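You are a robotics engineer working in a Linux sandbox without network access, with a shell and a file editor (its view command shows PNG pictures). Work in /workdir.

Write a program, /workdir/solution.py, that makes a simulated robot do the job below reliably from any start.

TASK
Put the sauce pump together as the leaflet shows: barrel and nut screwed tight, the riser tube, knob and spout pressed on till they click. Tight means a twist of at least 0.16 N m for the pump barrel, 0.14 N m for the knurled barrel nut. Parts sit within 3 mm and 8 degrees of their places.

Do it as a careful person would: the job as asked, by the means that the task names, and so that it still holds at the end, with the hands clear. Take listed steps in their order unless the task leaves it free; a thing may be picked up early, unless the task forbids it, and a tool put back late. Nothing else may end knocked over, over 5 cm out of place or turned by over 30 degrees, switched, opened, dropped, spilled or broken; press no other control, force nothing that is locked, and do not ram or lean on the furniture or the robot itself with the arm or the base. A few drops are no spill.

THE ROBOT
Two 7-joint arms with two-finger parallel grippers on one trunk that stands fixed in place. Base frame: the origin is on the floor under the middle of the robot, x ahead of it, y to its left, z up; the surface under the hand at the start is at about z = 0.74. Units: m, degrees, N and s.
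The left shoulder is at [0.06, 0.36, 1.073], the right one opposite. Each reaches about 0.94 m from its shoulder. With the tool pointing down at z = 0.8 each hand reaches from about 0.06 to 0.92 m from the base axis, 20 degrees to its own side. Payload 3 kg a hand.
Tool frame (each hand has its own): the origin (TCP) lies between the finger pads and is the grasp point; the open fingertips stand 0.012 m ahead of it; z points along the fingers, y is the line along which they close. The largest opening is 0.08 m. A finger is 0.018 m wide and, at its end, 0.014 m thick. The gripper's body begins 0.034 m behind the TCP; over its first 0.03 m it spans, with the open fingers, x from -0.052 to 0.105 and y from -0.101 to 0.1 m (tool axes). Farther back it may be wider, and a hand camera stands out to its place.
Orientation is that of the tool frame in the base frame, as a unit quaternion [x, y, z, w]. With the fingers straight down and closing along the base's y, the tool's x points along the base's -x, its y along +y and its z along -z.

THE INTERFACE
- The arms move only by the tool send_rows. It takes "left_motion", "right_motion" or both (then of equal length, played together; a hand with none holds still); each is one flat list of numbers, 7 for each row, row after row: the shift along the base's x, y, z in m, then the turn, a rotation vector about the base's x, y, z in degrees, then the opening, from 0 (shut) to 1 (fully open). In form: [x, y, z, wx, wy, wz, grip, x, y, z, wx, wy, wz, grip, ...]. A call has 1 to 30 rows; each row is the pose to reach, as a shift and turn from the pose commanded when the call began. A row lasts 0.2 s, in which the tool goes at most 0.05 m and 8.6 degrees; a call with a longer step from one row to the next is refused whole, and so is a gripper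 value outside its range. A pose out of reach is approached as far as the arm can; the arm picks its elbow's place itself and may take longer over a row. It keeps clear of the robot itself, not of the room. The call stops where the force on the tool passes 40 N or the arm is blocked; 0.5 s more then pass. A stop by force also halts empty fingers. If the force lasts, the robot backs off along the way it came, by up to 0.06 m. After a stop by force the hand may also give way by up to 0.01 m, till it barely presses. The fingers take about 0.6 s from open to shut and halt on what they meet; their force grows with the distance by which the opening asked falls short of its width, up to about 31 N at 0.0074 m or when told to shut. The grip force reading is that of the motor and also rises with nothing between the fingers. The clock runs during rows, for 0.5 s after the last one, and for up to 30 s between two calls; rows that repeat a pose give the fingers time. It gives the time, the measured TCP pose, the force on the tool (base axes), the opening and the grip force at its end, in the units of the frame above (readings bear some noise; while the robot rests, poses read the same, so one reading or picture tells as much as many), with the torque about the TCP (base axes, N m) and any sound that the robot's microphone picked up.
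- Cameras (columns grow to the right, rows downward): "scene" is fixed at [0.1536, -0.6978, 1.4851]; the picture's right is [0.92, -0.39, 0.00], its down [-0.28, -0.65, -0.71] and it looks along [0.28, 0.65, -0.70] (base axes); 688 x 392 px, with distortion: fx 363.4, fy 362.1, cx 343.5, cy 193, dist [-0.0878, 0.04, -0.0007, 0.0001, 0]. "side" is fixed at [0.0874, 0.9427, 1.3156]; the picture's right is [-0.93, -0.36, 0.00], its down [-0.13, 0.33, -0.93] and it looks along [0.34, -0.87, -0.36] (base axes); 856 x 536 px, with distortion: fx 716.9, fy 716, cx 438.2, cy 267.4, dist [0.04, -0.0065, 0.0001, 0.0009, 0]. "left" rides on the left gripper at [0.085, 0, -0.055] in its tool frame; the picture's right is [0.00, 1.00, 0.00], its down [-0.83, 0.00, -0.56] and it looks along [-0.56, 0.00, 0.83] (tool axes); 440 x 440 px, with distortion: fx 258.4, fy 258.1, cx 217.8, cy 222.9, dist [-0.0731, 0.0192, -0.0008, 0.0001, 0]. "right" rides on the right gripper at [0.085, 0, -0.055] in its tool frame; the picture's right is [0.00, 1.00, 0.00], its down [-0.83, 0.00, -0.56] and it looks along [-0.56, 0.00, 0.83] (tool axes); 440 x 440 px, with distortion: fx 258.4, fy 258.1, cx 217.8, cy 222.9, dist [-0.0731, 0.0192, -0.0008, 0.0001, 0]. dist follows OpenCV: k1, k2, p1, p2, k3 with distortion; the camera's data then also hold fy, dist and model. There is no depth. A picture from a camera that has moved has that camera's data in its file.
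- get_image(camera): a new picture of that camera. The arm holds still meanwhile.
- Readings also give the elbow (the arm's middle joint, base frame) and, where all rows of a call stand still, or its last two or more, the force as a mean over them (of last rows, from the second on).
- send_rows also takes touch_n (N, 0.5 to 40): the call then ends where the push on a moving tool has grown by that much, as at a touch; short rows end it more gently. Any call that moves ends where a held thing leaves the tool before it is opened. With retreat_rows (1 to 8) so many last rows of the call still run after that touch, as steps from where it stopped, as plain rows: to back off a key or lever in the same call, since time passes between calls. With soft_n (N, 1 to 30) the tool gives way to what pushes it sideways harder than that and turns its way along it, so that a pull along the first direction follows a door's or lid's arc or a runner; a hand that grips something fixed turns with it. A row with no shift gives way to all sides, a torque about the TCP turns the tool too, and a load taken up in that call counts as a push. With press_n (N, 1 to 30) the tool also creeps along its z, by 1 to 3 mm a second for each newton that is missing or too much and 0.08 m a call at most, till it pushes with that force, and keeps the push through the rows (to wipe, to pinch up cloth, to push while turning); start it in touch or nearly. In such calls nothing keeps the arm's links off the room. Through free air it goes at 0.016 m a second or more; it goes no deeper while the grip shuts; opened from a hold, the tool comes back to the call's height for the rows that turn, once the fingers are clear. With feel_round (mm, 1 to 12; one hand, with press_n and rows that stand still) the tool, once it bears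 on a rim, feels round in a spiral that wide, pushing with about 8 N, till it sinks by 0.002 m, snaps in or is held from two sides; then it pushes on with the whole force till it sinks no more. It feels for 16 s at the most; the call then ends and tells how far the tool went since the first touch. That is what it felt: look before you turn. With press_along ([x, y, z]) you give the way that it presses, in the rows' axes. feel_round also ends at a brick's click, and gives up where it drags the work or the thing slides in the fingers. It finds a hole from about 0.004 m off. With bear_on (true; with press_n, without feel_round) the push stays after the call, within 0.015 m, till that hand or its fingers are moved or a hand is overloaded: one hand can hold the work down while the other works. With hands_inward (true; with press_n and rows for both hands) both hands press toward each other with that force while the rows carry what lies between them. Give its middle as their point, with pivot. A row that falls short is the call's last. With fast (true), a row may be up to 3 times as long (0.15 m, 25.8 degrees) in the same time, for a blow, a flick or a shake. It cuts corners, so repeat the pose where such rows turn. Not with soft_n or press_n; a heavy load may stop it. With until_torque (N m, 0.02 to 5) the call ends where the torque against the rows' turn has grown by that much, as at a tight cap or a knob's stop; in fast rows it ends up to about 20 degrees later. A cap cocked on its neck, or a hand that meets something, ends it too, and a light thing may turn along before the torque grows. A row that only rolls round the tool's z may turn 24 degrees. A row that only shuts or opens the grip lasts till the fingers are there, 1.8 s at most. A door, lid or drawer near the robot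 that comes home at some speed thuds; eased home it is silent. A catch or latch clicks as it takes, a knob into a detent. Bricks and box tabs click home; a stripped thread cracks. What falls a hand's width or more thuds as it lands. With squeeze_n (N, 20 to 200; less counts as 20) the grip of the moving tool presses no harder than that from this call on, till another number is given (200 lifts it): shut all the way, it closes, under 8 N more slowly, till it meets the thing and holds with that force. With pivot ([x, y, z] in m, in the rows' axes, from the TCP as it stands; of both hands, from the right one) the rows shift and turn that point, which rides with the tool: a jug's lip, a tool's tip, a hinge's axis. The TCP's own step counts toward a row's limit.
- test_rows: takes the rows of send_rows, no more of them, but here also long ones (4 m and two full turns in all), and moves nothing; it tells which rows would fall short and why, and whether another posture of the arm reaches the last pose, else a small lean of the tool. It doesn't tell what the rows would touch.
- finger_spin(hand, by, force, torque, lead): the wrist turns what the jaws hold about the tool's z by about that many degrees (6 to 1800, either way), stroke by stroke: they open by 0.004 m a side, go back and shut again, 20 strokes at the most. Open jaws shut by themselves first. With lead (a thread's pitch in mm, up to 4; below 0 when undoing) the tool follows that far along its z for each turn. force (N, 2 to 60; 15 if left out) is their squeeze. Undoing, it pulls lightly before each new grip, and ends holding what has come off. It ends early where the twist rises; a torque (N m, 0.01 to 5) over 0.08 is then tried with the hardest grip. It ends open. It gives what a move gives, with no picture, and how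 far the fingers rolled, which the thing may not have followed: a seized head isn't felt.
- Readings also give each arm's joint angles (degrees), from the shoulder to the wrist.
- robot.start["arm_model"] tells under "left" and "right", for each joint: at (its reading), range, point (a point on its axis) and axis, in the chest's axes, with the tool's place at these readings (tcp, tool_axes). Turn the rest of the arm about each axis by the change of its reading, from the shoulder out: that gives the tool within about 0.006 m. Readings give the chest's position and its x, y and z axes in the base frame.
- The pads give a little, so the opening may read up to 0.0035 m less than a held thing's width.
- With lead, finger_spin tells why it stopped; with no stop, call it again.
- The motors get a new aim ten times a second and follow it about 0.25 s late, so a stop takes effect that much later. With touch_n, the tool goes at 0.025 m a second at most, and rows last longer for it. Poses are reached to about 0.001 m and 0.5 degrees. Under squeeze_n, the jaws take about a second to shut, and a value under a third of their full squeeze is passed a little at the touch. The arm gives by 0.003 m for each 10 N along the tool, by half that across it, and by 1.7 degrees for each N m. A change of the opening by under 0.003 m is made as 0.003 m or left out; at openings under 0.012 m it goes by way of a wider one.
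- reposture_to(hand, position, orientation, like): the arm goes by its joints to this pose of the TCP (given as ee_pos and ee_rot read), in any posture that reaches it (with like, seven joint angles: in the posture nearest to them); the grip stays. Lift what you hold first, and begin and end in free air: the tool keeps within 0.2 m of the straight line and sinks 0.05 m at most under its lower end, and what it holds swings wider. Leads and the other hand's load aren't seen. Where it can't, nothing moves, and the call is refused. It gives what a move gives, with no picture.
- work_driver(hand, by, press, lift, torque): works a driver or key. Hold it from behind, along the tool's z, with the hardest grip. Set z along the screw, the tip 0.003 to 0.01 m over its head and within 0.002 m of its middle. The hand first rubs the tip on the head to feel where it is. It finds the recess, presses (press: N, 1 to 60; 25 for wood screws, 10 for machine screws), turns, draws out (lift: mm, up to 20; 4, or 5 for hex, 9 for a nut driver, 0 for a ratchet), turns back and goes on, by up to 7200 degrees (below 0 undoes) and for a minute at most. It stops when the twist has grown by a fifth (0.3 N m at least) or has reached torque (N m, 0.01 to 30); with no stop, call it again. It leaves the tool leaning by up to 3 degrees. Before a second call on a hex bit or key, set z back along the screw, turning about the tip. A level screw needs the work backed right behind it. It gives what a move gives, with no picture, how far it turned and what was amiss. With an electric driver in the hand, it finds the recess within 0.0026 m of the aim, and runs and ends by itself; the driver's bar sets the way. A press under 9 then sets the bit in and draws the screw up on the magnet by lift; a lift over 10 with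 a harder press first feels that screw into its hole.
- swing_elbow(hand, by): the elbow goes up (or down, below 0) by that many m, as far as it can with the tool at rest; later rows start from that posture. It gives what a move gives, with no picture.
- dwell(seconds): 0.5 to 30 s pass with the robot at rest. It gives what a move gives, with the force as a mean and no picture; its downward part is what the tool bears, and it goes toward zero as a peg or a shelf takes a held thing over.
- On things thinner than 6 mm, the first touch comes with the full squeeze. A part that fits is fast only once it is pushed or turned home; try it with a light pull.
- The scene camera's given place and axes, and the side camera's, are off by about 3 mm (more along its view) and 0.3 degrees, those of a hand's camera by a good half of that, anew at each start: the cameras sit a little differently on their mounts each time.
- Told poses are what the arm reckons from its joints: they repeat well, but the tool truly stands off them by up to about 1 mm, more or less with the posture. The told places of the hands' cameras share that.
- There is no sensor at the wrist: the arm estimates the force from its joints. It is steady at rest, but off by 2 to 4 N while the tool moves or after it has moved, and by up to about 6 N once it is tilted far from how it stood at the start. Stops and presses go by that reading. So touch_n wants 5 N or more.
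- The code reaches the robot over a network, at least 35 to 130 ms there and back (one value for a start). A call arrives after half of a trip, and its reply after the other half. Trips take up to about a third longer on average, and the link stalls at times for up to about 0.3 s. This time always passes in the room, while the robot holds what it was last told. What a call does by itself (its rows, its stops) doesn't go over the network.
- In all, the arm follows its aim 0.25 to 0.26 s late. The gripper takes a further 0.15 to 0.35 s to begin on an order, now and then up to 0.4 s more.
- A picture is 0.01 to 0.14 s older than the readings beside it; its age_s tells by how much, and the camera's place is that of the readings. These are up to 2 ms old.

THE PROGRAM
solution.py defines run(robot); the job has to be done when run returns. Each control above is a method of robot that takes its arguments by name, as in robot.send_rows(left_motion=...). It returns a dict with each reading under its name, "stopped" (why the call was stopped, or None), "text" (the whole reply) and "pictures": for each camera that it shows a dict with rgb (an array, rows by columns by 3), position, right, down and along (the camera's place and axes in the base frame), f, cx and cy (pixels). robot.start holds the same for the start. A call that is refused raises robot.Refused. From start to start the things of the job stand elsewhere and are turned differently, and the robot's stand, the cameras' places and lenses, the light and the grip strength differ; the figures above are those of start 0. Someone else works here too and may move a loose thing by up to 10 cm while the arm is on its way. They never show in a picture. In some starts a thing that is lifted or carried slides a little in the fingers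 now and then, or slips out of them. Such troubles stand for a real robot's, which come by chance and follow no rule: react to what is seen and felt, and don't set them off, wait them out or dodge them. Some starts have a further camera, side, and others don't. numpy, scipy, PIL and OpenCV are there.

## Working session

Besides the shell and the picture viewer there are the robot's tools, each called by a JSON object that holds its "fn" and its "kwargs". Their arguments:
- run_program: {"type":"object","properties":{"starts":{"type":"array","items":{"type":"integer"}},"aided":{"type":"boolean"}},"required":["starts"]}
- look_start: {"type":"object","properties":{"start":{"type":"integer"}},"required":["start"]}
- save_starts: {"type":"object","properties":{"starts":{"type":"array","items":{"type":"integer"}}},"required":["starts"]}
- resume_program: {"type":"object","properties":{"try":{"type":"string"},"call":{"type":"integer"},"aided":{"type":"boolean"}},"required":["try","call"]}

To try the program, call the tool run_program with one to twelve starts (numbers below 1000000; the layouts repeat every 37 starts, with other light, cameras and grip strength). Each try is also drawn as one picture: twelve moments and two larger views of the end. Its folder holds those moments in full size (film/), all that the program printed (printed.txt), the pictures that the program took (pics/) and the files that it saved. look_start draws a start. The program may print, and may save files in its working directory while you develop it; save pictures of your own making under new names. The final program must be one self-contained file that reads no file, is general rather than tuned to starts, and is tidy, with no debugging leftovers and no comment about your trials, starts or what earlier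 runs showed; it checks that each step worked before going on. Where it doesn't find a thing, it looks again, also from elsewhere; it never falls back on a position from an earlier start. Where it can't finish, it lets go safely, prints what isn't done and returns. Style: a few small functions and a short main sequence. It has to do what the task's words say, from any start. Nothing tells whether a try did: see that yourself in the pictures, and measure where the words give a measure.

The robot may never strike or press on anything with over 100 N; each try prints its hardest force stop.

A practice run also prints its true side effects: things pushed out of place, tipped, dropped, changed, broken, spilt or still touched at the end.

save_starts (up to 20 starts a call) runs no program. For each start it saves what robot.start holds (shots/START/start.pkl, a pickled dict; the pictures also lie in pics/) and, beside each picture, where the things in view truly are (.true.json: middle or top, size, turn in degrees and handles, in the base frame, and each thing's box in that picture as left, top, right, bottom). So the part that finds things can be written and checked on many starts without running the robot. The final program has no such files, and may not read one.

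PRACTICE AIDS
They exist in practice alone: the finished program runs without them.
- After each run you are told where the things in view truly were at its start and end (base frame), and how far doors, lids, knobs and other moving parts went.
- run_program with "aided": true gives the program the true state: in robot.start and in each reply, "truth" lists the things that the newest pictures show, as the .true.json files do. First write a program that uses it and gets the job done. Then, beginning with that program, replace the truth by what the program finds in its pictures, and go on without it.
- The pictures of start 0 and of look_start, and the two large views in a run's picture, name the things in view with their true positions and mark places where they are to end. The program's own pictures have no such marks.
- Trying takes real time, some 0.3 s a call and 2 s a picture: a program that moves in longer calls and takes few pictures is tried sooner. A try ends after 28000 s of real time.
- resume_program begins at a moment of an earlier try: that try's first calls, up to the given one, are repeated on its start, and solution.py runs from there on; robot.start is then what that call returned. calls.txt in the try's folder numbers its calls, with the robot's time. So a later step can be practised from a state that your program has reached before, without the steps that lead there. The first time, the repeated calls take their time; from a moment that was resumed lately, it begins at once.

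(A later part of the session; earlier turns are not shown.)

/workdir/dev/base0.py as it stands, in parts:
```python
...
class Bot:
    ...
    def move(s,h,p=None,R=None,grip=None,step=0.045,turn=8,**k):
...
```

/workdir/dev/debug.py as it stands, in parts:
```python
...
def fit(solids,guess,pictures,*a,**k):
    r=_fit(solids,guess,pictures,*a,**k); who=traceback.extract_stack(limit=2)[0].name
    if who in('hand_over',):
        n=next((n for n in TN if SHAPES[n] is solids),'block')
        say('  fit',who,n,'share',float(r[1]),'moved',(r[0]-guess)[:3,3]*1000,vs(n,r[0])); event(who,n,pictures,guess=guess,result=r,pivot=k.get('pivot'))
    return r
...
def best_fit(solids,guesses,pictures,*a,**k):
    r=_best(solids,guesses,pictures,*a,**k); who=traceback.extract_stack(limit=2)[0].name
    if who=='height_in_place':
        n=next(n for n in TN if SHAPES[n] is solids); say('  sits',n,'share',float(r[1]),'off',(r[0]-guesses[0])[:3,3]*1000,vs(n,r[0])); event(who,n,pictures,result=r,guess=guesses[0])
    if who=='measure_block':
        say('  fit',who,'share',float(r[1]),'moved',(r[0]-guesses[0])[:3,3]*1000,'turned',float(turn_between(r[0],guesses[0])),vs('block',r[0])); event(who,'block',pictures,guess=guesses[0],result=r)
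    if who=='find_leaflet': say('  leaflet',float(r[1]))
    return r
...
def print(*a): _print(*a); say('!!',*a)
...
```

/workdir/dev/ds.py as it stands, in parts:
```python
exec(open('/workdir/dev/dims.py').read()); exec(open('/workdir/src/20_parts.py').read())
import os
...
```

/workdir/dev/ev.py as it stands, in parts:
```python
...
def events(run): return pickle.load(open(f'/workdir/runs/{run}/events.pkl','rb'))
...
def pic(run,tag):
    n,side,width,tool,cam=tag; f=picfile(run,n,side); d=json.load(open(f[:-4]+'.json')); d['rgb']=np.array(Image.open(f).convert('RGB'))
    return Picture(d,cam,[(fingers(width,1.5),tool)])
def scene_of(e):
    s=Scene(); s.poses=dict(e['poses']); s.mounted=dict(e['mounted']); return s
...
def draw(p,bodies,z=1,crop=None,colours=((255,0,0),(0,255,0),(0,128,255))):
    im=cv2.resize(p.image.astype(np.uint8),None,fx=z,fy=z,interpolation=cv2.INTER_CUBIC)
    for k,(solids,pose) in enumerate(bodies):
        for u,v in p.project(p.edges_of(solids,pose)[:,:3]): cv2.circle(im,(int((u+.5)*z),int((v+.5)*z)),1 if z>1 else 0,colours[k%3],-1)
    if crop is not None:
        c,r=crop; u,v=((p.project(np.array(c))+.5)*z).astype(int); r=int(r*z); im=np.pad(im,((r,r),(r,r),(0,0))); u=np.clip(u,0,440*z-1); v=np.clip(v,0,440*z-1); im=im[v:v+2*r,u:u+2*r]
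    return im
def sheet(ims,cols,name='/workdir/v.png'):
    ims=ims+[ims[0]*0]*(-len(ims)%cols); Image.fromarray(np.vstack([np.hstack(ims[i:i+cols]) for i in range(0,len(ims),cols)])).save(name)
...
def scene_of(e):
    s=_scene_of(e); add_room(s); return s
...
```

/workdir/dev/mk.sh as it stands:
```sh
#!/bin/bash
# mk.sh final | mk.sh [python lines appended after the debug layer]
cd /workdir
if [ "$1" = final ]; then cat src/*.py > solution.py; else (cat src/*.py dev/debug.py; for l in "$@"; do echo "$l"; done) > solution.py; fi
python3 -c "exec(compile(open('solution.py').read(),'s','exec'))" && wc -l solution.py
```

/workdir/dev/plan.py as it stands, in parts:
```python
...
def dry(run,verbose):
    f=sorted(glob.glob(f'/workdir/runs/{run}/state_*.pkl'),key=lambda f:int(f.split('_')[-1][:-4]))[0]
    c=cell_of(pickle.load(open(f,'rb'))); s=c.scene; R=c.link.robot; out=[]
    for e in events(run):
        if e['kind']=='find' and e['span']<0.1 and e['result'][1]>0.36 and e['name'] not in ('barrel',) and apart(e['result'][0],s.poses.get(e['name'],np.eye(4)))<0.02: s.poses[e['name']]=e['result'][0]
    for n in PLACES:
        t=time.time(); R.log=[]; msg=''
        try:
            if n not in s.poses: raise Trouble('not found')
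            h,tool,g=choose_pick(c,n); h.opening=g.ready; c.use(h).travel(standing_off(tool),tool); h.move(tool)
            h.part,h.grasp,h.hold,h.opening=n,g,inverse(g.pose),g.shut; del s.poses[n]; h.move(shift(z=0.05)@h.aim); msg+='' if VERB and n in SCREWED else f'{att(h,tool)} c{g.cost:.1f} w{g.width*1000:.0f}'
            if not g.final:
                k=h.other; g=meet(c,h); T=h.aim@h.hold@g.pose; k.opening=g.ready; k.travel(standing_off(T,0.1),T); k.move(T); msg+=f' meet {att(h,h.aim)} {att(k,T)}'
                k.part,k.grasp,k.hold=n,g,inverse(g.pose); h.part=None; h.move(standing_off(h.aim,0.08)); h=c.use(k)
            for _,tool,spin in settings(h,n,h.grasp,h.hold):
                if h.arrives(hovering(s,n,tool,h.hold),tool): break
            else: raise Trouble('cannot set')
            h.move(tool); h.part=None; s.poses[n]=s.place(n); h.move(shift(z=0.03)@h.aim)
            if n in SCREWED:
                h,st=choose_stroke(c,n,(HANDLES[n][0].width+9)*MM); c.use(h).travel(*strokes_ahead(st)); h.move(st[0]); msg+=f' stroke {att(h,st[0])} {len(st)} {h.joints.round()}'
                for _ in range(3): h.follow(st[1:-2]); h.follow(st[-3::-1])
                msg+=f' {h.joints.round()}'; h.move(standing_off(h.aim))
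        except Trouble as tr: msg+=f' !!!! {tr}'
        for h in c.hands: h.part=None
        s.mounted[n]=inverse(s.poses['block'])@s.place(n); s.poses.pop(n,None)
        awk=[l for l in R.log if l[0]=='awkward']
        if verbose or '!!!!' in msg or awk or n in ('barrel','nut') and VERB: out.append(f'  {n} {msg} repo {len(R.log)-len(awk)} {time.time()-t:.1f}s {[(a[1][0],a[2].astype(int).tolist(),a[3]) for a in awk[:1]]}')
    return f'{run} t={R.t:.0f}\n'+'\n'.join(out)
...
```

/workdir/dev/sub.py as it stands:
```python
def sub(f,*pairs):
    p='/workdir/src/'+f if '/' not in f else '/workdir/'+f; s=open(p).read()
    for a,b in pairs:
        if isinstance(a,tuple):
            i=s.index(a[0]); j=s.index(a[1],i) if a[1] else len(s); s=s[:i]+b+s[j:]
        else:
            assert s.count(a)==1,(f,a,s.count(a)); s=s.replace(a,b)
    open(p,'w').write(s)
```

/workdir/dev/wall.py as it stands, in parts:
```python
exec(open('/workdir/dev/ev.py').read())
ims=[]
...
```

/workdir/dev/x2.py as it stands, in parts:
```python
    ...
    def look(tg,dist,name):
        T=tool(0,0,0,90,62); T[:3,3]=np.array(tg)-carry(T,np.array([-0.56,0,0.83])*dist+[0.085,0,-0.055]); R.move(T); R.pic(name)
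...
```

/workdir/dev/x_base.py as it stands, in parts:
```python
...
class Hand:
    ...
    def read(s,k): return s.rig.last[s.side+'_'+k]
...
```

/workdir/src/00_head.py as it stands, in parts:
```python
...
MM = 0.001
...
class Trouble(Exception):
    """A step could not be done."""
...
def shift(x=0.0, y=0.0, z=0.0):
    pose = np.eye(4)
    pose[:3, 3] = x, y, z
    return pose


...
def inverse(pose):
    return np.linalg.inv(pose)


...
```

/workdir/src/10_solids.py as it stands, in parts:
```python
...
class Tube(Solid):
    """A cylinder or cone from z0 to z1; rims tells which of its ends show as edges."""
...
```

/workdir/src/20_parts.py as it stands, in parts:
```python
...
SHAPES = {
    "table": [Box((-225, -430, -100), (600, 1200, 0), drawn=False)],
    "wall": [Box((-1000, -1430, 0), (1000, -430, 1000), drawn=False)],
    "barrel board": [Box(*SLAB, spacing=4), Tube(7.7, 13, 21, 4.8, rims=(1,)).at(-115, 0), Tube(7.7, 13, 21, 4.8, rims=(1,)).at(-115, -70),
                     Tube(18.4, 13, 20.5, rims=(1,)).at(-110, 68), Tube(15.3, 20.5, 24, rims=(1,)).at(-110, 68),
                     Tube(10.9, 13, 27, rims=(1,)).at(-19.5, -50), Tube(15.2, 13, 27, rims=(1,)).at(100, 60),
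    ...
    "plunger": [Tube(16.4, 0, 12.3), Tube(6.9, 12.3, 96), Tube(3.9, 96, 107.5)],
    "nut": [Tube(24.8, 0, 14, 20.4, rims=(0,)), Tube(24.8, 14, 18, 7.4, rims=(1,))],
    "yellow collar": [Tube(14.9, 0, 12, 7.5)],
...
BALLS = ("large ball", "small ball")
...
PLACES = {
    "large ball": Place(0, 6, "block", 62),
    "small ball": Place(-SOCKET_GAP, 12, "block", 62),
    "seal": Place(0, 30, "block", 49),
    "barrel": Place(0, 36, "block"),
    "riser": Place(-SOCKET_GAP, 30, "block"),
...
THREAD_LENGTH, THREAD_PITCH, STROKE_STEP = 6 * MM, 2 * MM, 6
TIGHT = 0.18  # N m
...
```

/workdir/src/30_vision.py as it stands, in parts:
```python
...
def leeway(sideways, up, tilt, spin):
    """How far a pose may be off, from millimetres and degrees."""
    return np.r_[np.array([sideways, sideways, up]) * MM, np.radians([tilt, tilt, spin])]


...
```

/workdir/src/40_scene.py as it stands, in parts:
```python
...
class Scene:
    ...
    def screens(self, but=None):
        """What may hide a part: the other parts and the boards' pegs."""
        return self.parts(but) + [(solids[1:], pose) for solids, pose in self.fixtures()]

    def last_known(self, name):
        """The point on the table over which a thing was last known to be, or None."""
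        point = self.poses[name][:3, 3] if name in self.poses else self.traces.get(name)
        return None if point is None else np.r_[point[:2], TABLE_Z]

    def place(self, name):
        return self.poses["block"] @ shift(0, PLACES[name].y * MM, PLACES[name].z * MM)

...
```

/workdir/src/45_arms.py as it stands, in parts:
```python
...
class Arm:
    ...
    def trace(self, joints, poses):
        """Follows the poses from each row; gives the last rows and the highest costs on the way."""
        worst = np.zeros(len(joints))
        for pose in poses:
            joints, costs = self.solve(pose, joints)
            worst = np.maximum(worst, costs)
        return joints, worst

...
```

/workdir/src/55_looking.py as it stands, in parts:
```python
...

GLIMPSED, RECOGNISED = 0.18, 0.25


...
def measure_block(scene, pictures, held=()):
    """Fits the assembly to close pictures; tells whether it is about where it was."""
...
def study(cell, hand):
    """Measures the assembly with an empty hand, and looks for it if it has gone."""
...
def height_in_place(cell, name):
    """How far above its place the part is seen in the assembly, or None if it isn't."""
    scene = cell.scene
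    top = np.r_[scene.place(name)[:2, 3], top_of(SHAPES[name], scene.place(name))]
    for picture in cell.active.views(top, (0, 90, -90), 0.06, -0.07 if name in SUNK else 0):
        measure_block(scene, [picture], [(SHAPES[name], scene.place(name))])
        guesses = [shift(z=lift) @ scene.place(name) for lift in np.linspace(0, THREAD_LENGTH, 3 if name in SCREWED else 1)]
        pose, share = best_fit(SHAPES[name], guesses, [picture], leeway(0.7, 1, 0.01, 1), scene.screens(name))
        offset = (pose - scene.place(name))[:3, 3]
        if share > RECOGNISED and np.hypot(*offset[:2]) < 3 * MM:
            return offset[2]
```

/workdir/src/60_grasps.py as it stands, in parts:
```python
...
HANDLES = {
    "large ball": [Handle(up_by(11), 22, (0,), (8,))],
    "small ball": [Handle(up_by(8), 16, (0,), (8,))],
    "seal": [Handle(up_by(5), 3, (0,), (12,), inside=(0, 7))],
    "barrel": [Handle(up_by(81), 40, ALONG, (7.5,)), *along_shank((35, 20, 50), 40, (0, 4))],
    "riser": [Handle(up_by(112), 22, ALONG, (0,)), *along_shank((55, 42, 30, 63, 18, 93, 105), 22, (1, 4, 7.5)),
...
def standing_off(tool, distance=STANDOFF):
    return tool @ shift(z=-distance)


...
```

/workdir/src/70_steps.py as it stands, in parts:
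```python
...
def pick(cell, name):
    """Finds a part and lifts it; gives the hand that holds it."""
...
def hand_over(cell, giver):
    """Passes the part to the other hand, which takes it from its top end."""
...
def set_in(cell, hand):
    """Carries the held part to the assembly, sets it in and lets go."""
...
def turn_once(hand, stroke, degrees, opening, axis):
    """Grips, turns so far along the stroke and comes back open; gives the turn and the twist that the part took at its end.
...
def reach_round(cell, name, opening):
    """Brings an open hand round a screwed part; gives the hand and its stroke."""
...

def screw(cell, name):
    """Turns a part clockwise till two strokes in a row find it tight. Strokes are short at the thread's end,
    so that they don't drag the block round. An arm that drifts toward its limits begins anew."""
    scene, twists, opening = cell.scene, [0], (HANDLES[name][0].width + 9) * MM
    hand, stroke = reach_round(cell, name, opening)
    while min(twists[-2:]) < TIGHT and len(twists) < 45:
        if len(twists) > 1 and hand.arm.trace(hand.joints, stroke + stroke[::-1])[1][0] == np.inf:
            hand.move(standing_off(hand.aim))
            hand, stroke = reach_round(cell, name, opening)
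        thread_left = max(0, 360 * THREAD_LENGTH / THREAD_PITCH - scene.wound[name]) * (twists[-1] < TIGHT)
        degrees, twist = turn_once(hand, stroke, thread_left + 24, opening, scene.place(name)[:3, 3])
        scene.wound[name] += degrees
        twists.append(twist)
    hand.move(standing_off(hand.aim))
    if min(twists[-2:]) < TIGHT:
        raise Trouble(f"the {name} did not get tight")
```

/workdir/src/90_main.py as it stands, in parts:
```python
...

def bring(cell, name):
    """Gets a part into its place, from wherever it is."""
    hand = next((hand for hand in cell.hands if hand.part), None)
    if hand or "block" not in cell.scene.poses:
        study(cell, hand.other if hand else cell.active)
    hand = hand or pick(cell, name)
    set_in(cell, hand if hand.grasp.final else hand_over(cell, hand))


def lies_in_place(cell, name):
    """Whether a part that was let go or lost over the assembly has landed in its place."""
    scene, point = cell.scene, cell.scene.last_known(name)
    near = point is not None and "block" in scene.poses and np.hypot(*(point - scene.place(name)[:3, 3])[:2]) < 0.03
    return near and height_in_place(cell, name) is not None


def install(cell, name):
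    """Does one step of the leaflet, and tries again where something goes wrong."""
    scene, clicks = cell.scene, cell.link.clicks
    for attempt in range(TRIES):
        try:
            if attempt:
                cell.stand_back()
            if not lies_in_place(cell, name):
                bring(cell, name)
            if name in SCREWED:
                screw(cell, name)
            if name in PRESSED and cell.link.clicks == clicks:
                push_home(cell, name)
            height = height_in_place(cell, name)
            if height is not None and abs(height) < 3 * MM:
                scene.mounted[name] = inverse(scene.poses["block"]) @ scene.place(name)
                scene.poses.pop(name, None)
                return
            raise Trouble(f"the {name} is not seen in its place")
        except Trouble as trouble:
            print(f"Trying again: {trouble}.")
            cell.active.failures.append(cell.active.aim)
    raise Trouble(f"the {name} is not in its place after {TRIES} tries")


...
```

```bash
cd /workdir; python3 - <<'E'
exec(open('dev/sub.py').read())
sub('70_steps.py',
(('def screw(',None),'''def screw(cell, name):
    """Turns a part clockwise till two strokes in a row find it tight. Each stroke is centred on the block as it then stands,
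    and short at the thread's end, so that it doesn't drag the block round. An arm that drifts toward its limits begins anew."""
    scene, twists, opening = cell.scene, [0], (HANDLES[name][0].width + 13) * MM
    hand, stroke = reach_round(cell, name, opening)
    while min(twists[-2:]) < TIGHT and len(twists) < 45:
        if len(twists) > 1 and hand.arm.trace(hand.joints, stroke + stroke[::-1])[1][0] == np.inf:
            hand.move(standing_off(hand.aim))
            hand, stroke = reach_round(cell, name, opening)
        before = scene.place(name)
        if not measure_block(scene, [hand.look()]):
            break
        scene.poses[name] = scene.place(name)
        stroke = [shift(*(scene.place(name) - before)[:2, 3]) @ pose for pose in stroke]
        hand.move(stroke[0])
        thread_left = max(0, 360 * THREAD_LENGTH / THREAD_PITCH - scene.wound[name]) * (twists[-1] < TIGHT)
        degrees, twist = turn_once(hand, stroke, thread_left + 24, opening, scene.place(name)[:3, 3])
        scene.wound[name] += degrees
        twists.append(twist)
    hand.move(standing_off(hand.aim))
    if min(twists[-2:]) < TIGHT:
        raise Trouble(f"the {name} did not get tight")
'''))
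sub('90_main.py',
(('def bring(','def install'),'''def was_over_its_place(scene, name):
    point = scene.last_known(name)
    return point is not None and "block" in scene.poses and np.hypot(*(point - scene.place(name)[:3, 3])[:2]) < 0.03


def bring(cell, name):
    """Gets a part into its place, from wherever it is. One that was let go or lost over the assembly may be there already."""
    scene, hand = cell.scene, next((hand for hand in cell.hands if hand.part), None)
    landed = not hand and was_over_its_place(scene, name)
    if hand or landed or "block" not in scene.poses:
        study(cell, hand.other if hand else cell.active)
    if landed and (scene.wound[name] > 90 or height_in_place(cell, name) is not None):
        scene.poses[name] = scene.place(name)
    else:
        hand = hand or pick(cell, name)
        set_in(cell, hand if hand.grasp.final else hand_over(cell, hand))


'''),
('''            if not lies_in_place(cell, name):
                bring(cell, name)
''','''            bring(cell, name)
'''))
E
sed -i 's/width+9)/width+13)/' dev/plan.py; timeout 560 python3 dev/plan.py m 035_start1 035_start10 035_start11 035_start12 035_start13 035_start14 035_start16 035_start18 035_start19 035_start7 | cut -c1-220
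```

```text
035_start1 t=296
  barrel  stroke r [ 0.54 -0.12  0.87] lean [-0.  0.] 36 [[  37.   17.  -11.  130.    6.   34. -153.]] [[  36.   17.  -10.  130.    5.   33. -153.]] repo 1 7.1s []
  nut  stroke r [ 0.54 -0.12  0.88] lean [-29. -33.] 24 [[ 20.  18.  15. 131. -74.  49. -44.]] [[ 21.  18.  15. 131. -74.  49. -45.]] repo 1 6.1s []
035_start10 t=294
  barrel  stroke r [ 0.55 -0.03  0.87] lean [-0.  0.] 36 [[  38.   24.   -4.  118.    2.   38. -154.]] [[  38.   24.   -3.  118.    2.   38. -154.]] repo 0 11.1s []
  nut  stroke r [ 0.55 -0.02  0.88] lean [-21. -38.] 24 [[ 60.  24. -19. 122. -64.  38. -54.]] [[ 64.  25. -24. 123. -62.  37. -55.]] repo 0 9.0s []
035_start11 t=284
  barrel  stroke r [ 0.59 -0.13  0.87] lean [-0. -0.] 36 [[  32.   21.   -9.  122.    6.   36. -151.]] [[  32.   21.   -9.  122.    5.   36. -151.]] repo 0 6.0s []
  nut  stroke r [ 0.58 -0.13  0.88] lean [-31. -31.] 24 [[ 43.  22. -12. 124. -64.  44. -50.]] [[ 46.  22. -15. 124. -62.  43. -51.]] repo 0 5.7s []
035_start12 t=279
  barrel  stroke r [ 0.58 -0.02  0.87] lean [ 0. -0.] 36 [[  35.   28.   -3.  111.    2.   41. -156.]] [[  35.   28.   -2.  111.    2.   41. -156.]] repo 0 10.4s []
  nut  stroke r [ 0.58 -0.02  0.88] lean [ -8. -43.] 24 [[ 54.  25. -20. 121. -82.  23. -56.]] [[ 60.  27. -27. 121. -80.  21. -57.]] repo 0 9.2s []
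035_start13 t=284
  barrel  stroke r [ 0.61 -0.09  0.87] lean [-0. -0.] 36 [[  31.   27.   -5.  114.    4.   40. -150.]] [[  31.   26.   -5.  114.    3.   40. -149.]] repo 0 8.1s []
  nut  stroke r [ 0.6  -0.09  0.88] lean [ -5. -44.] 24 [[ 45.  24. -20. 123. -99.  16. -50.]] [[ 53.  25. -29. 122. -98.  13. -49.]] repo 0 10.0s []
035_start14 t=252
  barrel  stroke l [0.53 0.07 0.87] lean [-0. -0.] 36 [[ 49.  19. -18. 127.  10.  35.  56.]] [[ 49.  19. -18. 127.  10.  35.  56.]] repo 0 9.0s []
  nut  stroke r [0.53 0.07 0.88] lean [ -3. -44.] 18 [[ 54.  27.  -9. 117. -79.  30. -58.]] [[ 57.  27. -12. 117. -78.  29. -59.]] repo 1 7.1s []
035_start16 t=256
  barrel  stroke r [ 0.66 -0.04  0.87] lean [0. 0.] 36 [[  29.   36.   -1.   97.    0.   47. -140.]] [[  29.   36.   -1.   97.    1.   47. -140.]] repo 0 8.5s []
  nut  stroke r [ 0.65 -0.04  0.88] lean [ -9. -43.] 12 [[ 26.  31.   5. 111. -86.  30. -63.]] [[ 27.  31.   4. 111. -86.  30. -63.]] repo 0 12.4s []
035_start18 t=288
  barrel  stroke r [ 0.52 -0.03  0.87] lean [-0. -0.] 36 [[  41.   21.   -5.  124.    3.   36. -157.]] [[  41.   21.   -5.  124.    3.   36. -157.]] repo 1 8.2s []
  nut  stroke r [ 0.52 -0.03  0.88] lean [-30. -32.] 24 [[ 40.  24.   6. 120. -61.  56. -46.]] [[ 42.  24.   5. 120. -61.  55. -46.]] repo 2 5.2s []
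035_start19 t=264
  barrel  stroke r [ 0.7  -0.09  0.87] lean [0. 0.] 36 [[  28.   40.   -5.   91.    5.   50. -145.]] [[  28.   40.   -6.   91.    5.   50. -145.]] repo 0 5.5s []
  nut  stroke r [ 0.7  -0.08  0.88] lean [-11. -43.] 12 [[ 35.  34. -13. 107. -78.  21. -68.]] [[ 37.  34. -14. 107. -77.  20. -68.]] repo 0 7.2s []
035_start7 t=285
  barrel  stroke r [ 0.51 -0.09  0.87] lean [-0. -0.] 36 [[  41.   15.  -10.  133.    5.   32. -155.]] [[  41.   15.   -9.  133.    4.   32. -154.]] repo 1 8.9s []
  nut  stroke r [ 0.51 -0.09  0.88] lean [-25. -37.] 24 [[ 43.  15.  -3. 134. -73.  43. -45.]] [[ 45.  15.  -5. 134. -72.  43. -45.]] repo 0 7.4s []
```

```bash
cd /workdir; dev/mk.sh "RESUME=('035_start16',287)" "ONLY=['nut']"
```

```text
1848 solution.py
```

{"fn": "resume_program", "kwargs": {"try": "035_start16", "call": 287, "aided": true}}

```text
start 16: the program ran to its end; ended at 925 s after 160 calls; force stops 0; side effects: none; picture: runs/039_start16/film.png
truly, at the start (base frame, m): valve block middle [0.652, -0.063, 0.764], turned -102.0 degrees; large valve ball middle [0.54, 0.165, 0.771], turned -90.0 degrees; small valve ball middle [0.54, 0.095, 0.767], turned -90.0 degrees; barrel seal middle [0.545, 0.233, 0.764], turned -90.0 degrees; pump lid middle [0.755, -0.275, 0.772], turned -90.0 degrees; return spring middle [0.527, 0.308, 0.767], turned -104.0 degrees; plunger middle [0.598, 0.134, 0.807], turned 84.0 degrees; portion collar middle [0.668, -0.3, 0.759], turned -163.0 degrees; portion collar middle [0.578, -0.295, 0.759], turned -85.0 degrees; pump barrel middle [0.755, 0.225, 0.798], turned -90.0 degrees; riser tube middle [0.755, 0.115, 0.821], turned -90.0 degrees; knurled barrel nut middle [0.645, -0.21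, 0.762], turned -90.0 degrees; plunger knob middle [0.531, -0.212, 0.765], turned -123.0 degrees; sauce spout middle [0.606, -0.399, 0.756], turned -73.0 degrees; lid board middle [0.655, -0.275, 0.752], turned -90.0 degrees; barrel board middle [0.655, 0.165, 0.757], turned -90.0 degrees
truly, at the end (base frame, m): valve block middle [0.653, -0.063, 0.764], turned -103.0 degrees; pump lid middle [0.651, -0.068, 0.858], turned -103.0 degrees; return spring middle [0.658, -0.04, 0.797], turned -178.0 degrees; plunger middle [0.598, 0.134, 0.807], turned 84.0 degrees; portion collar middle [0.668, -0.3, 0.759], turned -163.0 degrees; portion collar middle [0.578, -0.295, 0.759], turned -85.0 degrees; pump barrel middle [0.658, -0.04, 0.821], turned -74.0 degrees; riser tube middle [0.643, -0.104, 0.84], turned -154.0 degrees; knurled barrel nut middle [0.658, -0.04, 0.863], turned -101.0 degrees; plunger knob middle [0.531, -0.212, 0.765], turned -123.0 degrees; sauce spout middle [0.606, -0.399, 0.756], turned -73.0 degrees
The pump is assembled.
```

```bash
cd /workdir; grep -E "TW|stroke|!!|fit|sits" runs/039_start16/log.txt | cut -c1-230
```

```text
[302 671s 49r]   fit measure_block share 0.33 moved [0.05 2.37 0.17] turned 6.41 err [-1.3 -1.2 -0.4] tilt 0.0/0 yaw -0.5
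[307 683s 68r]  stroke nut right [ 0.653 -0.041  0.876] lean [-10. -43.] yaw 167 12 camz 0.69 [[ 32.  25.   0. 116. -81.  30. -64.]]
[310 696s 81r]   fit measure_block share 0.35 moved [-0.42  1.03 -0.04] turned 0.98 err [-1.3 -0.3 -0.4] tilt 0.0/0 yaw 0.5
[315 705s 94r]   TW asked 1104.0 turned 54.0 twist 0.01
[316 705s 96r]   fit measure_block share 0.41 moved [0.34 1.17 0.31] turned 0.31 err [-0.8  0.9 -0.1] tilt 0.0/0 yaw -0.2
[321 715s 110r]   TW asked 1050.0 turned 54.0 twist 0.04
[322 715s 112r]   fit measure_block share 0.43 moved [0.07 0.21 0.14] turned 0.01 err [-0.8  1.1  0. ] tilt 0.0/0 yaw 0.8
[327 725s 126r]   TW asked 996.0 turned 54.0 twist -0.02
[328 725s 127r]   fit measure_block share 0.42 moved [-0.02  0.14  0.1 ] turned 0.22 err [-0.7  1.2  0.1] tilt 0.0/0 yaw 0.0
[333 735s 143r]   TW asked 942.0 turned 54.0 twist 0.0
[334 735s 145r]   fit measure_block share 0.43 moved [ 0.23 -0.11  0.12] turned 0.07 err [-0.4  1.1  0.2] tilt 0.0/0 yaw 0.1
[339 745s 159r]   TW asked 888.0 turned 54.0 twist -0.04
[340 745s 161r]   fit measure_block share 0.4 moved [-0.    0.07  0.06] turned 0.06 err [-0.4  1.2  0.3] tilt 0.0/0 yaw 0.1
[345 755s 176r]   TW asked 834.0 turned 54.0 twist -0.05
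[346 755s 177r]   fit measure_block share 0.41 moved [-0.09  0.11  0.07] turned 0.17 err [-0.4  1.3  0.4] tilt 0.0/0 yaw 0.3
[351 766s 191r]   TW asked 780.0 turned 54.0 twist -0.02
[352 766s 193r]   fit measure_block share 0.41 moved [ 0.29  0.16 -0.11] turned 0.04 err [-0.1  1.4  0.3] tilt 0.0/0 yaw 0.4
[357 776s 207r]   TW asked 726.0 turned 54.0 twist -0.01
[358 776s 208r]   fit measure_block share 0.39 moved [ 0.03 -0.34 -0.03] turned 0.14 err [-0.2  1.1  0.2] tilt 0.0/0 yaw 0.2
[363 786s 222r]   TW asked 672.0 turned 54.0 twist -0.02
[364 786s 224r]   fit measure_block share 0.39 moved [-0.09 -0.22  0.2 ] turned 0.14 err [-0.2  0.8  0.4] tilt 0.0/0 yaw 0.3
[369 796s 239r]   TW asked 618.0 turned 54.0 twist -0.0
[370 796s 240r]   fit measure_block share 0.4 moved [0.2  0.32 0.03] turned 0.04 err [-0.   1.2  0.5] tilt 0.0/0 yaw 0.3
[375 806s 254r]   TW asked 564.0 turned 54.0 twist 0.03
[376 806s 255r]   fit measure_block share 0.41 moved [-0.27 -0.22  0.03] turned 0.14 err [-0.2  0.9  0.5] tilt 0.0/0 yaw 0.4
[381 815s 268r]   TW asked 510.0 turned 54.0 twist -0.0
[382 815s 270r]   fit measure_block share 0.43 moved [0.24 0.11 0.1 ] turned 0.05 err [0.  1.  0.6] tilt 0.0/0 yaw 0.5
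[387 826s 285r]   TW asked 456.0 turned 54.0 twist -0.05
[388 826s 286r]   fit measure_block share 0.42 moved [ 0.03 -0.17 -0.05] turned 0.1 err [0.  0.9 0.5] tilt 0.0/0 yaw 0.4
[393 836s 302r]   TW asked 402.0 turned 54.0 twist -0.01
[394 836s 303r]   fit measure_block share 0.43 moved [-0.06 -0.08  0.16] turned 0.01 err [-0.   0.8  0.7] tilt 0.0/0 yaw 0.4
[399 846s 314r]   TW asked 348.0 turned 54.0 twist -0.02
[400 846s 316r]   fit measure_block share 0.42 moved [0.04 0.24 0.01] turned 0.03 err [-0.   1.   0.7] tilt 0.0/0 yaw 0.4
[405 855s 326r]   TW asked 294.0 turned 54.0 twist 0.02
[406 855s 328r]   fit measure_block share 0.43 moved [ 0.06 -0.03 -0.21] turned 0.02 err [0.1 1.  0.5] tilt 0.0/0 yaw 0.4
[411 865s 339r]   TW asked 240.0 turned 54.0 twist 0.07
[412 865s 341r]   fit measure_block share 0.42 moved [-0.01  0.15  0.15] turned 0.03 err [0.1 1.2 0.6] tilt 0.0/0 yaw 0.4
[417 875s 355r]   TW asked 186.0 turned 54.0 twist -0.1
[418 875s 356r]   fit measure_block share 0.44 moved [ 0.23  0.2  -0.12] turned 0.13 err [0.2 1.4 0.5] tilt 0.0/0 yaw 0.3
[423 885s 369r]   TW asked 132.0 turned 54.0 twist 0.0
[424 885s 371r]   fit measure_block share 0.42 moved [-0.4  -0.3   0.16] turned 0.29 err [-0.   1.1  0.7] tilt 0.0/0 yaw 0.6
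[429 895s 383r]   TW asked 78.0 turned 54.0 twist 0.14
[430 895s 385r]   fit measure_block share 0.41 moved [-0.44  0.2   0.02] turned 0.59 err [-0.7  1.3  0.7] tilt 0.0/0 yaw -0.0
[436 904s 398r]   TW asked 24.0 turned 18.0 twist 0.35
[437 904s 400r]   fit measure_block share 0.39 moved [-0.1   0.56  0.11] turned 0.19 err [-0.9  1.9  0.8] tilt 0.0/0 yaw -0.2
[443 914s 412r]   TW asked 24.0 turned 30.0 twist 0.34
[446 920s 418r]   fit measure_block share 0.41 moved [-0.37 -0.26 -0.33] turned 0.33 err [-1.4  0.6  0.5] tilt 0.0/0 yaw 0.5
[446 920s 418r]   sits nut share 0.43 off [ 0.28 -1.4   1.77] err [-0.8 -0.2  2.2] tilt 0.0/0
[446 920s 418r] !! The pump is assembled.
```

```bash
cd /workdir; cat > dev/sits.py <<'E'
import sys,re,glob,collections,numpy as np
d=collections.defaultdict(list)
for run in sys.argv[1:]:
    for l in open(f'/workdir/runs/{run}/log.txt'):
        m=re.search(r'sits (.*) share (\S+) off \[(.*?)\]',l)
        if m: d[m[1]].append((float(m[2]),*map(float,m[3].split()),run))
for k,v in d.items():
    a=np.array([x[:4] for x in v]); print(f'{k:14} n={len(a)} share',np.sort(a[:,0])[:4],'lat',np.sort(np.hypot(a[:,1],a[:,2]))[-3:].round(1),'z',np.sort(a[:,3])[[0,1,len(a)//2,-2,-1]])
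E
python3 dev/sits.py $(cd runs; ls -d 035_* 030_* 027_*)
```

```text
large ball     n=27 share [0.33 0.33 0.35 0.36] lat [0.6 0.7 0.7] z [-0.28 -0.21  0.15  0.49  0.56]
small ball     n=26 share [0.25 0.28 0.29 0.29] lat [0.8 0.8 1.1] z [-0.38 -0.17  0.18  0.42  0.71]
seal           n=26 share [0.25 0.51 0.54 0.62] lat [0.5 0.6 0.6] z [-0.53  0.49  1.23  1.49  1.49]
barrel         n=26 share [0.43 0.45 0.45 0.46] lat [0.7 0.8 1.4] z [-0.95 -0.25  0.29  0.68  0.78]
riser          n=23 share [0.45 0.46 0.46 0.48] lat [0.5 0.5 0.6] z [-0.24 -0.12  0.11  0.46  0.58]
lid            n=23 share [0.44 0.44 0.45 0.45] lat [0.8 1.1 1.2] z [-0.57 -0.23  0.76  1.16  1.35]
spring         n=23 share [0.34 0.35 0.35 0.35] lat [0.8 1.  1.1] z [-1.04 -0.68 -0.05  0.71  1.  ]
plunger        n=23 share [0.5  0.51 0.53 0.53] lat [0.7 0.7 1. ] z [-0.23 -0.15  0.12  0.74  0.76]
nut            n=23 share [0.38 0.39 0.39 0.39] lat [1.6 1.6 1.8] z [-1.17 -1.05  1.41  1.97  2.05]
yellow collar  n=22 share [0.55 0.58 0.58 0.6 ] lat [1.3 1.4 1.4] z [-1.6  -1.41 -0.92 -0.46 -0.26]
green collar   n=22 share [0.56 0.57 0.58 0.59] lat [1.1 1.1 1.6] z [-1.41 -1.23 -0.85 -0.38 -0.32]
knob           n=22 share [0.62 0.68 0.68 0.69] lat [1.  1.1 1.2] z [-0.97 -0.67 -0.17  0.1   0.19]
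spout          n=21 share [0.19 0.46 0.49 0.5 ] lat [1.1 1.2 1.2] z [-0.64 -0.24  0.64  0.9   0.91]
```

```bash
cd /workdir; cat > dev/absent.py <<'E'
exec(open('/workdir/dev/ev.py').read())
d=collections.defaultdict(list); names=list(PLACES)
for run in sys.argv[1:]:
    for e in events(run):
        if e['kind']=='height_in_place' and e['name']!='spout':
            s=scene_of(e); n=names[names.index(e['name'])+1]; s.mounted[e['name']]=inverse(s.poses['block'])@s.place(e['name']); s.poses.pop(e['name'],None)
            p=pic(run,e['pics'][0]); d[n].append(fit(SHAPES[n],s.place(n),[p],leeway(0.7,1,0.01,1),s.screens(n))[1])
        if e['kind']=='measure_block' and not e['mounted'] and len(e['pics'])==1 and 'large ball' not in e['poses']:
            s=scene_of(e); s.poses['block']=e['result'][0]; n='large ball'; p=pic(run,e['pics'][0]); d[n].append(fit(SHAPES[n],s.place(n),[p],leeway(0.7,1,0.01,1),s.screens(n))[1])
for k,v in d.items(): print(k,len(v),np.sort(v)[-6:].round(2))
E
python3 dev/absent.py $(cd runs; ls -d 035_* 030_*)
```

```text
large ball 16 [0.1  0.1  0.12 0.14 0.14 0.16]
small ball 16 [0.06 0.08 0.09 0.1  0.12 0.13]
seal 16 [0.   0.   0.22 0.25 0.25 0.32]
barrel 16 [0.13 0.14 0.15 0.16 0.16 0.2 ]
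riser 16 [0.09 0.1  0.11 0.12 0.12 0.13]
lid 16 [0.09 0.11 0.15 0.15 0.16 0.17]
spring 16 [0.07 0.08 0.09 0.1  0.1  0.13]
plunger 16 [0.18 0.18 0.19 0.19 0.22 0.29]
nut 16 [0.18 0.19 0.2  0.2  0.21 0.23]
yellow collar 16 [0.05 0.05 0.05 0.05 0.06 0.07]
green collar 15 [0.27 0.27 0.28 0.28 0.29 0.3 ]
knob 15 [0.05 0.06 0.06 0.06 0.06 0.08]
spout 15 [0.1  0.11 0.13 0.14 0.14 0.17]
```

```bash
cd /workdir; python3 - <<'E'
exec(open('dev/sub.py').read())
sub('55_looking.py',
('''GLIMPSED, RECOGNISED = 0.18, 0.25
''','''# The share of a part's edges that has to show. In the assembly, more is asked of parts whose edges lie close to those of others.
GLIMPSED, RECOGNISED = 0.18, 0.25
IN_PLACE = collections.defaultdict(lambda: 0.3, {**dict.fromkeys((*BALLS, "spring"), 0.2), **dict.fromkeys(("seal", "plunger", "green collar"), 0.38)})
'''),
('if share > RECOGNISED and np.hypot(*offset[:2]) < 3 * MM:','if share > IN_PLACE[name] and np.hypot(*offset[:2]) < 3 * MM:'))
E
grep -n "3 \* MM" src/90_main.py; dev/mk.sh final
```

```text
36:            if height is not None and abs(height) < 3 * MM:
1739 solution.py
```

```bash
cd /workdir; python3 - <<'E'
exec(open('dev/ev.py').read())
runs=[r for r in os.listdir('runs') if r.startswith('035')]
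E=[(scene_of(e),pic(r,e['pics'][0]),e) for r in runs for e in events(r) if e['kind']=='height_in_place' and e['name']=='nut']
print([t for t in E[0][2]['truth'] if 'nut' in t['name']])
for r,rt,h in ((24.8,24.8,18),(25.2,25.2,18),(25.6,25.6,18),(26,26,18),(25.2,24.8,18),(24.8,24,18),(24.8,24.8,19),(24.8,23.5,18)):
    S=[Tube(r,0,14,20.4,rims=(0,)),Tube(rt,14,h,7.4,rims=(1,))]
    out=[]
    for s,p,e in E:
        P,sh=best_fit(S,[shift(z=l)@s.place('nut') for l in (0,.003,.006)],[p],leeway(0.7,1,0.01,1),s.screens('nut')); out.append((sh,*(P-s.place('nut'))[:3,3]*1000))
    out=np.array(out); print(r,rt,h,out.mean(0).round(2),out[:,3].round(1))
sheet([draw(p,[(SHAPES['nut'],s.place('nut'))],4,(s.place('nut')[:3,3]+(0,0,.009),55)) for s,p,e in E[:4]],2)
E
```

```text
[{'name': 'knurled barrel nut', 'centre': [0.609, -0.089, 0.863], 'size': [0.05, 0.05, 0.018], 'yaw': -130.0, 'tilt': 0, 'foot_top_z': [0.854, 0.872]}]
24.8 24.8 18 [ 0.42 -0.51 -1.23  1.14] [ 1.4  1.9  1.6  1.8 -1.2  1.9  2.   1.6  0.   1.5  1.7 -0.7]
25.2 25.2 18 [ 0.44 -0.38 -0.39 -0.24] [-0.6 -0.1 -0.3 -0.2 -0.3 -0.1  0.1 -0.2 -0.3 -0.4 -0.2 -0.2]
25.6 25.6 18 [ 0.42 -0.22  0.16 -0.55] [-0.8 -0.2 -0.8 -0.5 -0.7 -0.3 -0.3 -0.7 -0.5 -0.6 -0.7 -0.6]
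26 26 18 [ 0.36 -0.07  0.63 -0.36] [-0.3 -0.2 -0.5 -0.4 -0.7 -0.2 -0.1 -0.6 -0.2 -0.4 -0.5 -0.4]
25.2 24.8 18 [ 0.45 -0.45 -0.73  0.3 ] [-0.4 -0.   1.4  1.6 -0.9  0.  -0.   1.4 -0.3 -0.3 -0.   1.3]
24.8 24 18 [ 0.48 -0.56 -0.95 -0.92] [-1.2 -0.7 -0.9 -1.  -1.1 -0.8 -0.5 -1.  -0.9 -1.1 -0.9 -1. ]
24.8 24.8 19 [ 0.42 -0.5  -0.98 -0.29] [-0.7 -0.2 -0.4 -0.3 -0.7  1.6 -0.1 -0.4 -0.5 -0.5 -0.4 -0.9]
24.8 23.5 18 [ 0.45 -0.64 -1.34 -0.42] [-0.8 -0.3 -0.3 -0.4 -0.5 -0.5  0.  -0.4 -0.5 -0.5 -0.4 -0.4]
```

View /workdir/v.png

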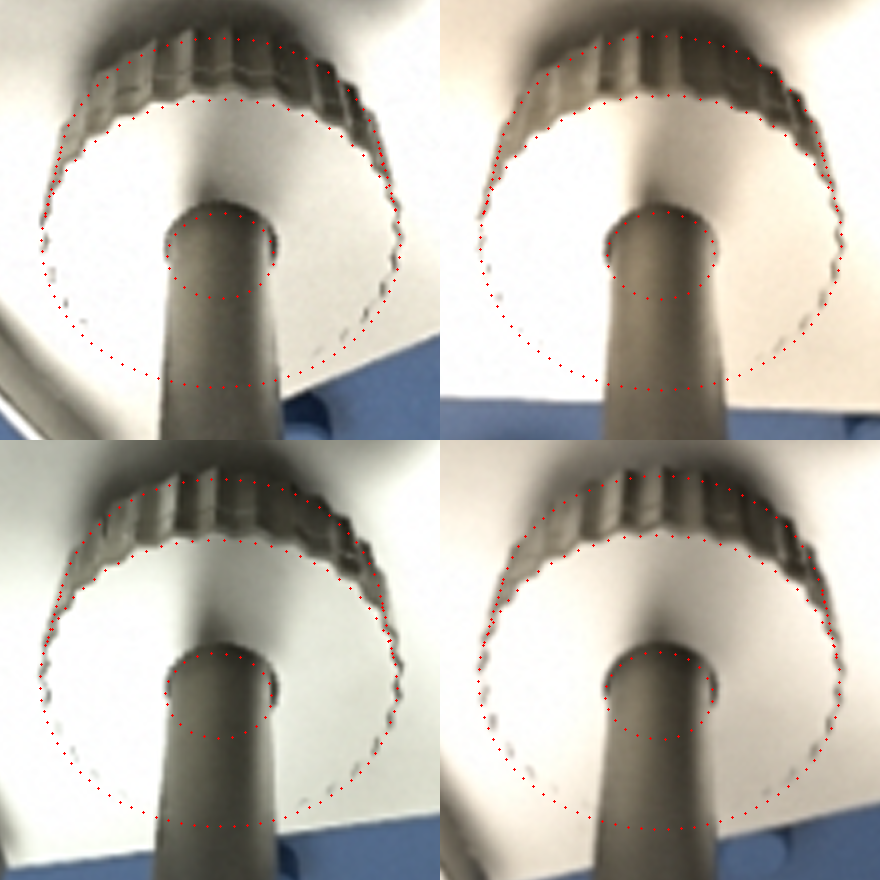

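```bash
cd /workdir; python3 - <<'E'
exec(open('dev/sub.py').read())
sub('20_parts.py',('[Tube(24.8, 0, 14, 20.4, rims=(0,)), Tube(24.8, 14, 18, 7.4, rims=(1,))]','[Tube(25.2, 0, 14, 20.4, rims=(0,)), Tube(25.2, 14, 18, 7.8, rims=(1,))]'))
E
dev/mk.sh final
```

```text
1739 solution.py
```

{"fn": "run_program", "kwargs": {"starts": [74,76]}}

```text
start 74: the program ran to its end; ended at 1087 s after 503 calls; force stops 0; side effects: none; picture: runs/040_start74/film.png
truly, at the start (base frame, m): valve block middle [0.467, -0.165, 0.764], turned -89.0 degrees; large valve ball middle [0.44, 0.065, 0.771], turned -90.0 degrees; small valve ball middle [0.44, -0.005, 0.767], turned -90.0 degrees; barrel seal middle [0.445, 0.133, 0.764], turned -90.0 degrees; pump lid middle [0.655, -0.375, 0.772], turned -90.0 degrees; return spring middle [0.492, 0.026, 0.78], turned 85.0 degrees; plunger middle [0.372, 0.082, 0.794], turned -152.0 degrees; portion collar middle [0.564, -0.378, 0.759], turned 162.0 degrees; portion collar middle [0.424, -0.362, 0.759], turned 162.0 degrees; pump barrel middle [0.655, 0.125, 0.798], turned -90.0 degrees; riser tube middle [0.655, 0.015, 0.821], turned -90.0 degrees; knurled barrel nut middle [0.545, -0.31, 0.762], turned -90.0 degrees; plunger knob middle [0.45, -0.31, 0.765], turned -90.0 degrees; sauce spout middle [0.422, -0.422, 0.761], turned -169.0 degrees; lid board middle [0.555, -0.375, 0.752], turned -90.0 degrees; barrel board middle [0.555, 0.065, 0.757], turned -90.0 degrees
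truly, at the end (base frame, m): valve block middle [0.466, -0.164, 0.764], turned -90.0 degrees; large valve ball middle [0.466, -0.14, 0.757], turned -149.0 degrees; small valve ball middle [0.467, -0.206, 0.76], turned 4.0 degrees; barrel seal middle [0.466, -0.14, 0.773], turned -74.0 degrees; pump lid middle [0.467, -0.169, 0.857], turned -90.0 degrees; return spring middle [0.466, -0.14, 0.797], turned 92.0 degrees; plunger middle [0.467, -0.141, 0.879], turned -153.0 degrees; portion collar middle [0.467, -0.14, 0.878], turned -172.0 degrees; portion collar middle [0.467, -0.141, 0.89], turned 152.0 degrees; pump barrel middle [0.466, -0.14, 0.821], turned -104.0 degrees; riser tube middle [0.466, -0.206, 0.839], turned -135.0 degrees; knurled barrel nut middle [0.466, -0.14, 0.863], turned -103.0 degrees; plunger knob middle [0.467, -0.141, 0.935], turned -122.0 degrees; sauce spout middle [0.426, -0.207, 0.914], turned -89.0 degrees; lid board middle [0.555, -0.375, 0.752], turned -90.0 degrees
The pump is assembled.

start 76: the program ran to its end; ended at 1084 s after 509 calls; force stops 0; side effects: none; picture: runs/040_start76/film.png
truly, at the start (base frame, m): valve block middle [0.545, 0.044, 0.764], turned -88.0 degrees; large valve ball middle [0.422, 0.267, 0.771], turned -91.0 degrees; small valve ball middle [0.421, 0.197, 0.767], turned -91.0 degrees; barrel seal middle [0.427, 0.335, 0.764], turned -91.0 degrees; pump lid middle [0.657, -0.178, 0.772], turned -91.0 degrees; return spring middle [0.543, 0.243, 0.78], turned 89.0 degrees; plunger middle [0.522, 0.316, 0.807], turned -91.0 degrees; portion collar middle [0.57, -0.185, 0.759], turned 147.0 degrees; portion collar middle [0.391, -0.136, 0.753], turned 37.0 degrees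; pump barrel middle [0.637, 0.325, 0.798], turned -91.0 degrees; riser tube middle [0.636, 0.215, 0.821], turned -91.0 degrees; knurled barrel nut middle [0.547, -0.111, 0.762], turned -91.0 degrees; plunger knob middle [0.47, -0.125, 0.765], turned -23.0 degrees; sauce spout middle [0.401, -0.27, 0.756], turned -163.0 degrees; barrel board middle [0.537, 0.266, 0.757], turned -91.0 degrees; lid board middle [0.557, -0.177, 0.752], turned -91.0 degrees
truly, at the end (base frame, m): valve block middle [0.547, 0.041, 0.764], turned -91.0 degrees; large valve ball middle [0.547, 0.064, 0.757], turned -149.0 degrees; small valve ball middle [0.546, -0.001, 0.76], turned -143.0 degrees; barrel seal middle [0.547, 0.064, 0.773], turned -110.0 degrees; pump lid middle [0.547, 0.036, 0.857], turned -91.0 degrees; return spring middle [0.546, 0.065, 0.797], turned 69.0 degrees; plunger middle [0.547, 0.064, 0.879], turned -103.0 degrees; portion collar middle [0.547, 0.065, 0.878], turned 130.0 degrees; portion collar middle [0.547, 0.065, 0.89], turned 157.0 degrees; pump barrel middle [0.547, 0.065, 0.821], turned -123.0 degrees; riser tube middle [0.546, -0.001, 0.839], turned -85.0 degrees; knurled barrel nut middle [0.547, 0.065, 0.863], turned -94.0 degrees; plunger knob middle [0.547, 0.064, 0.935], turned -4.0 degrees; sauce spout middle [0.506, -0.001, 0.914], turned -91.0 degrees; barrel board middle [0.537, 0.267, 0.757], turned -91.0 degrees
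The pump is assembled.
```

```bash
cd /workdir; cp solution.py old/final_040.py; dev/mk.sh
```

```text
1848 solution.py
```

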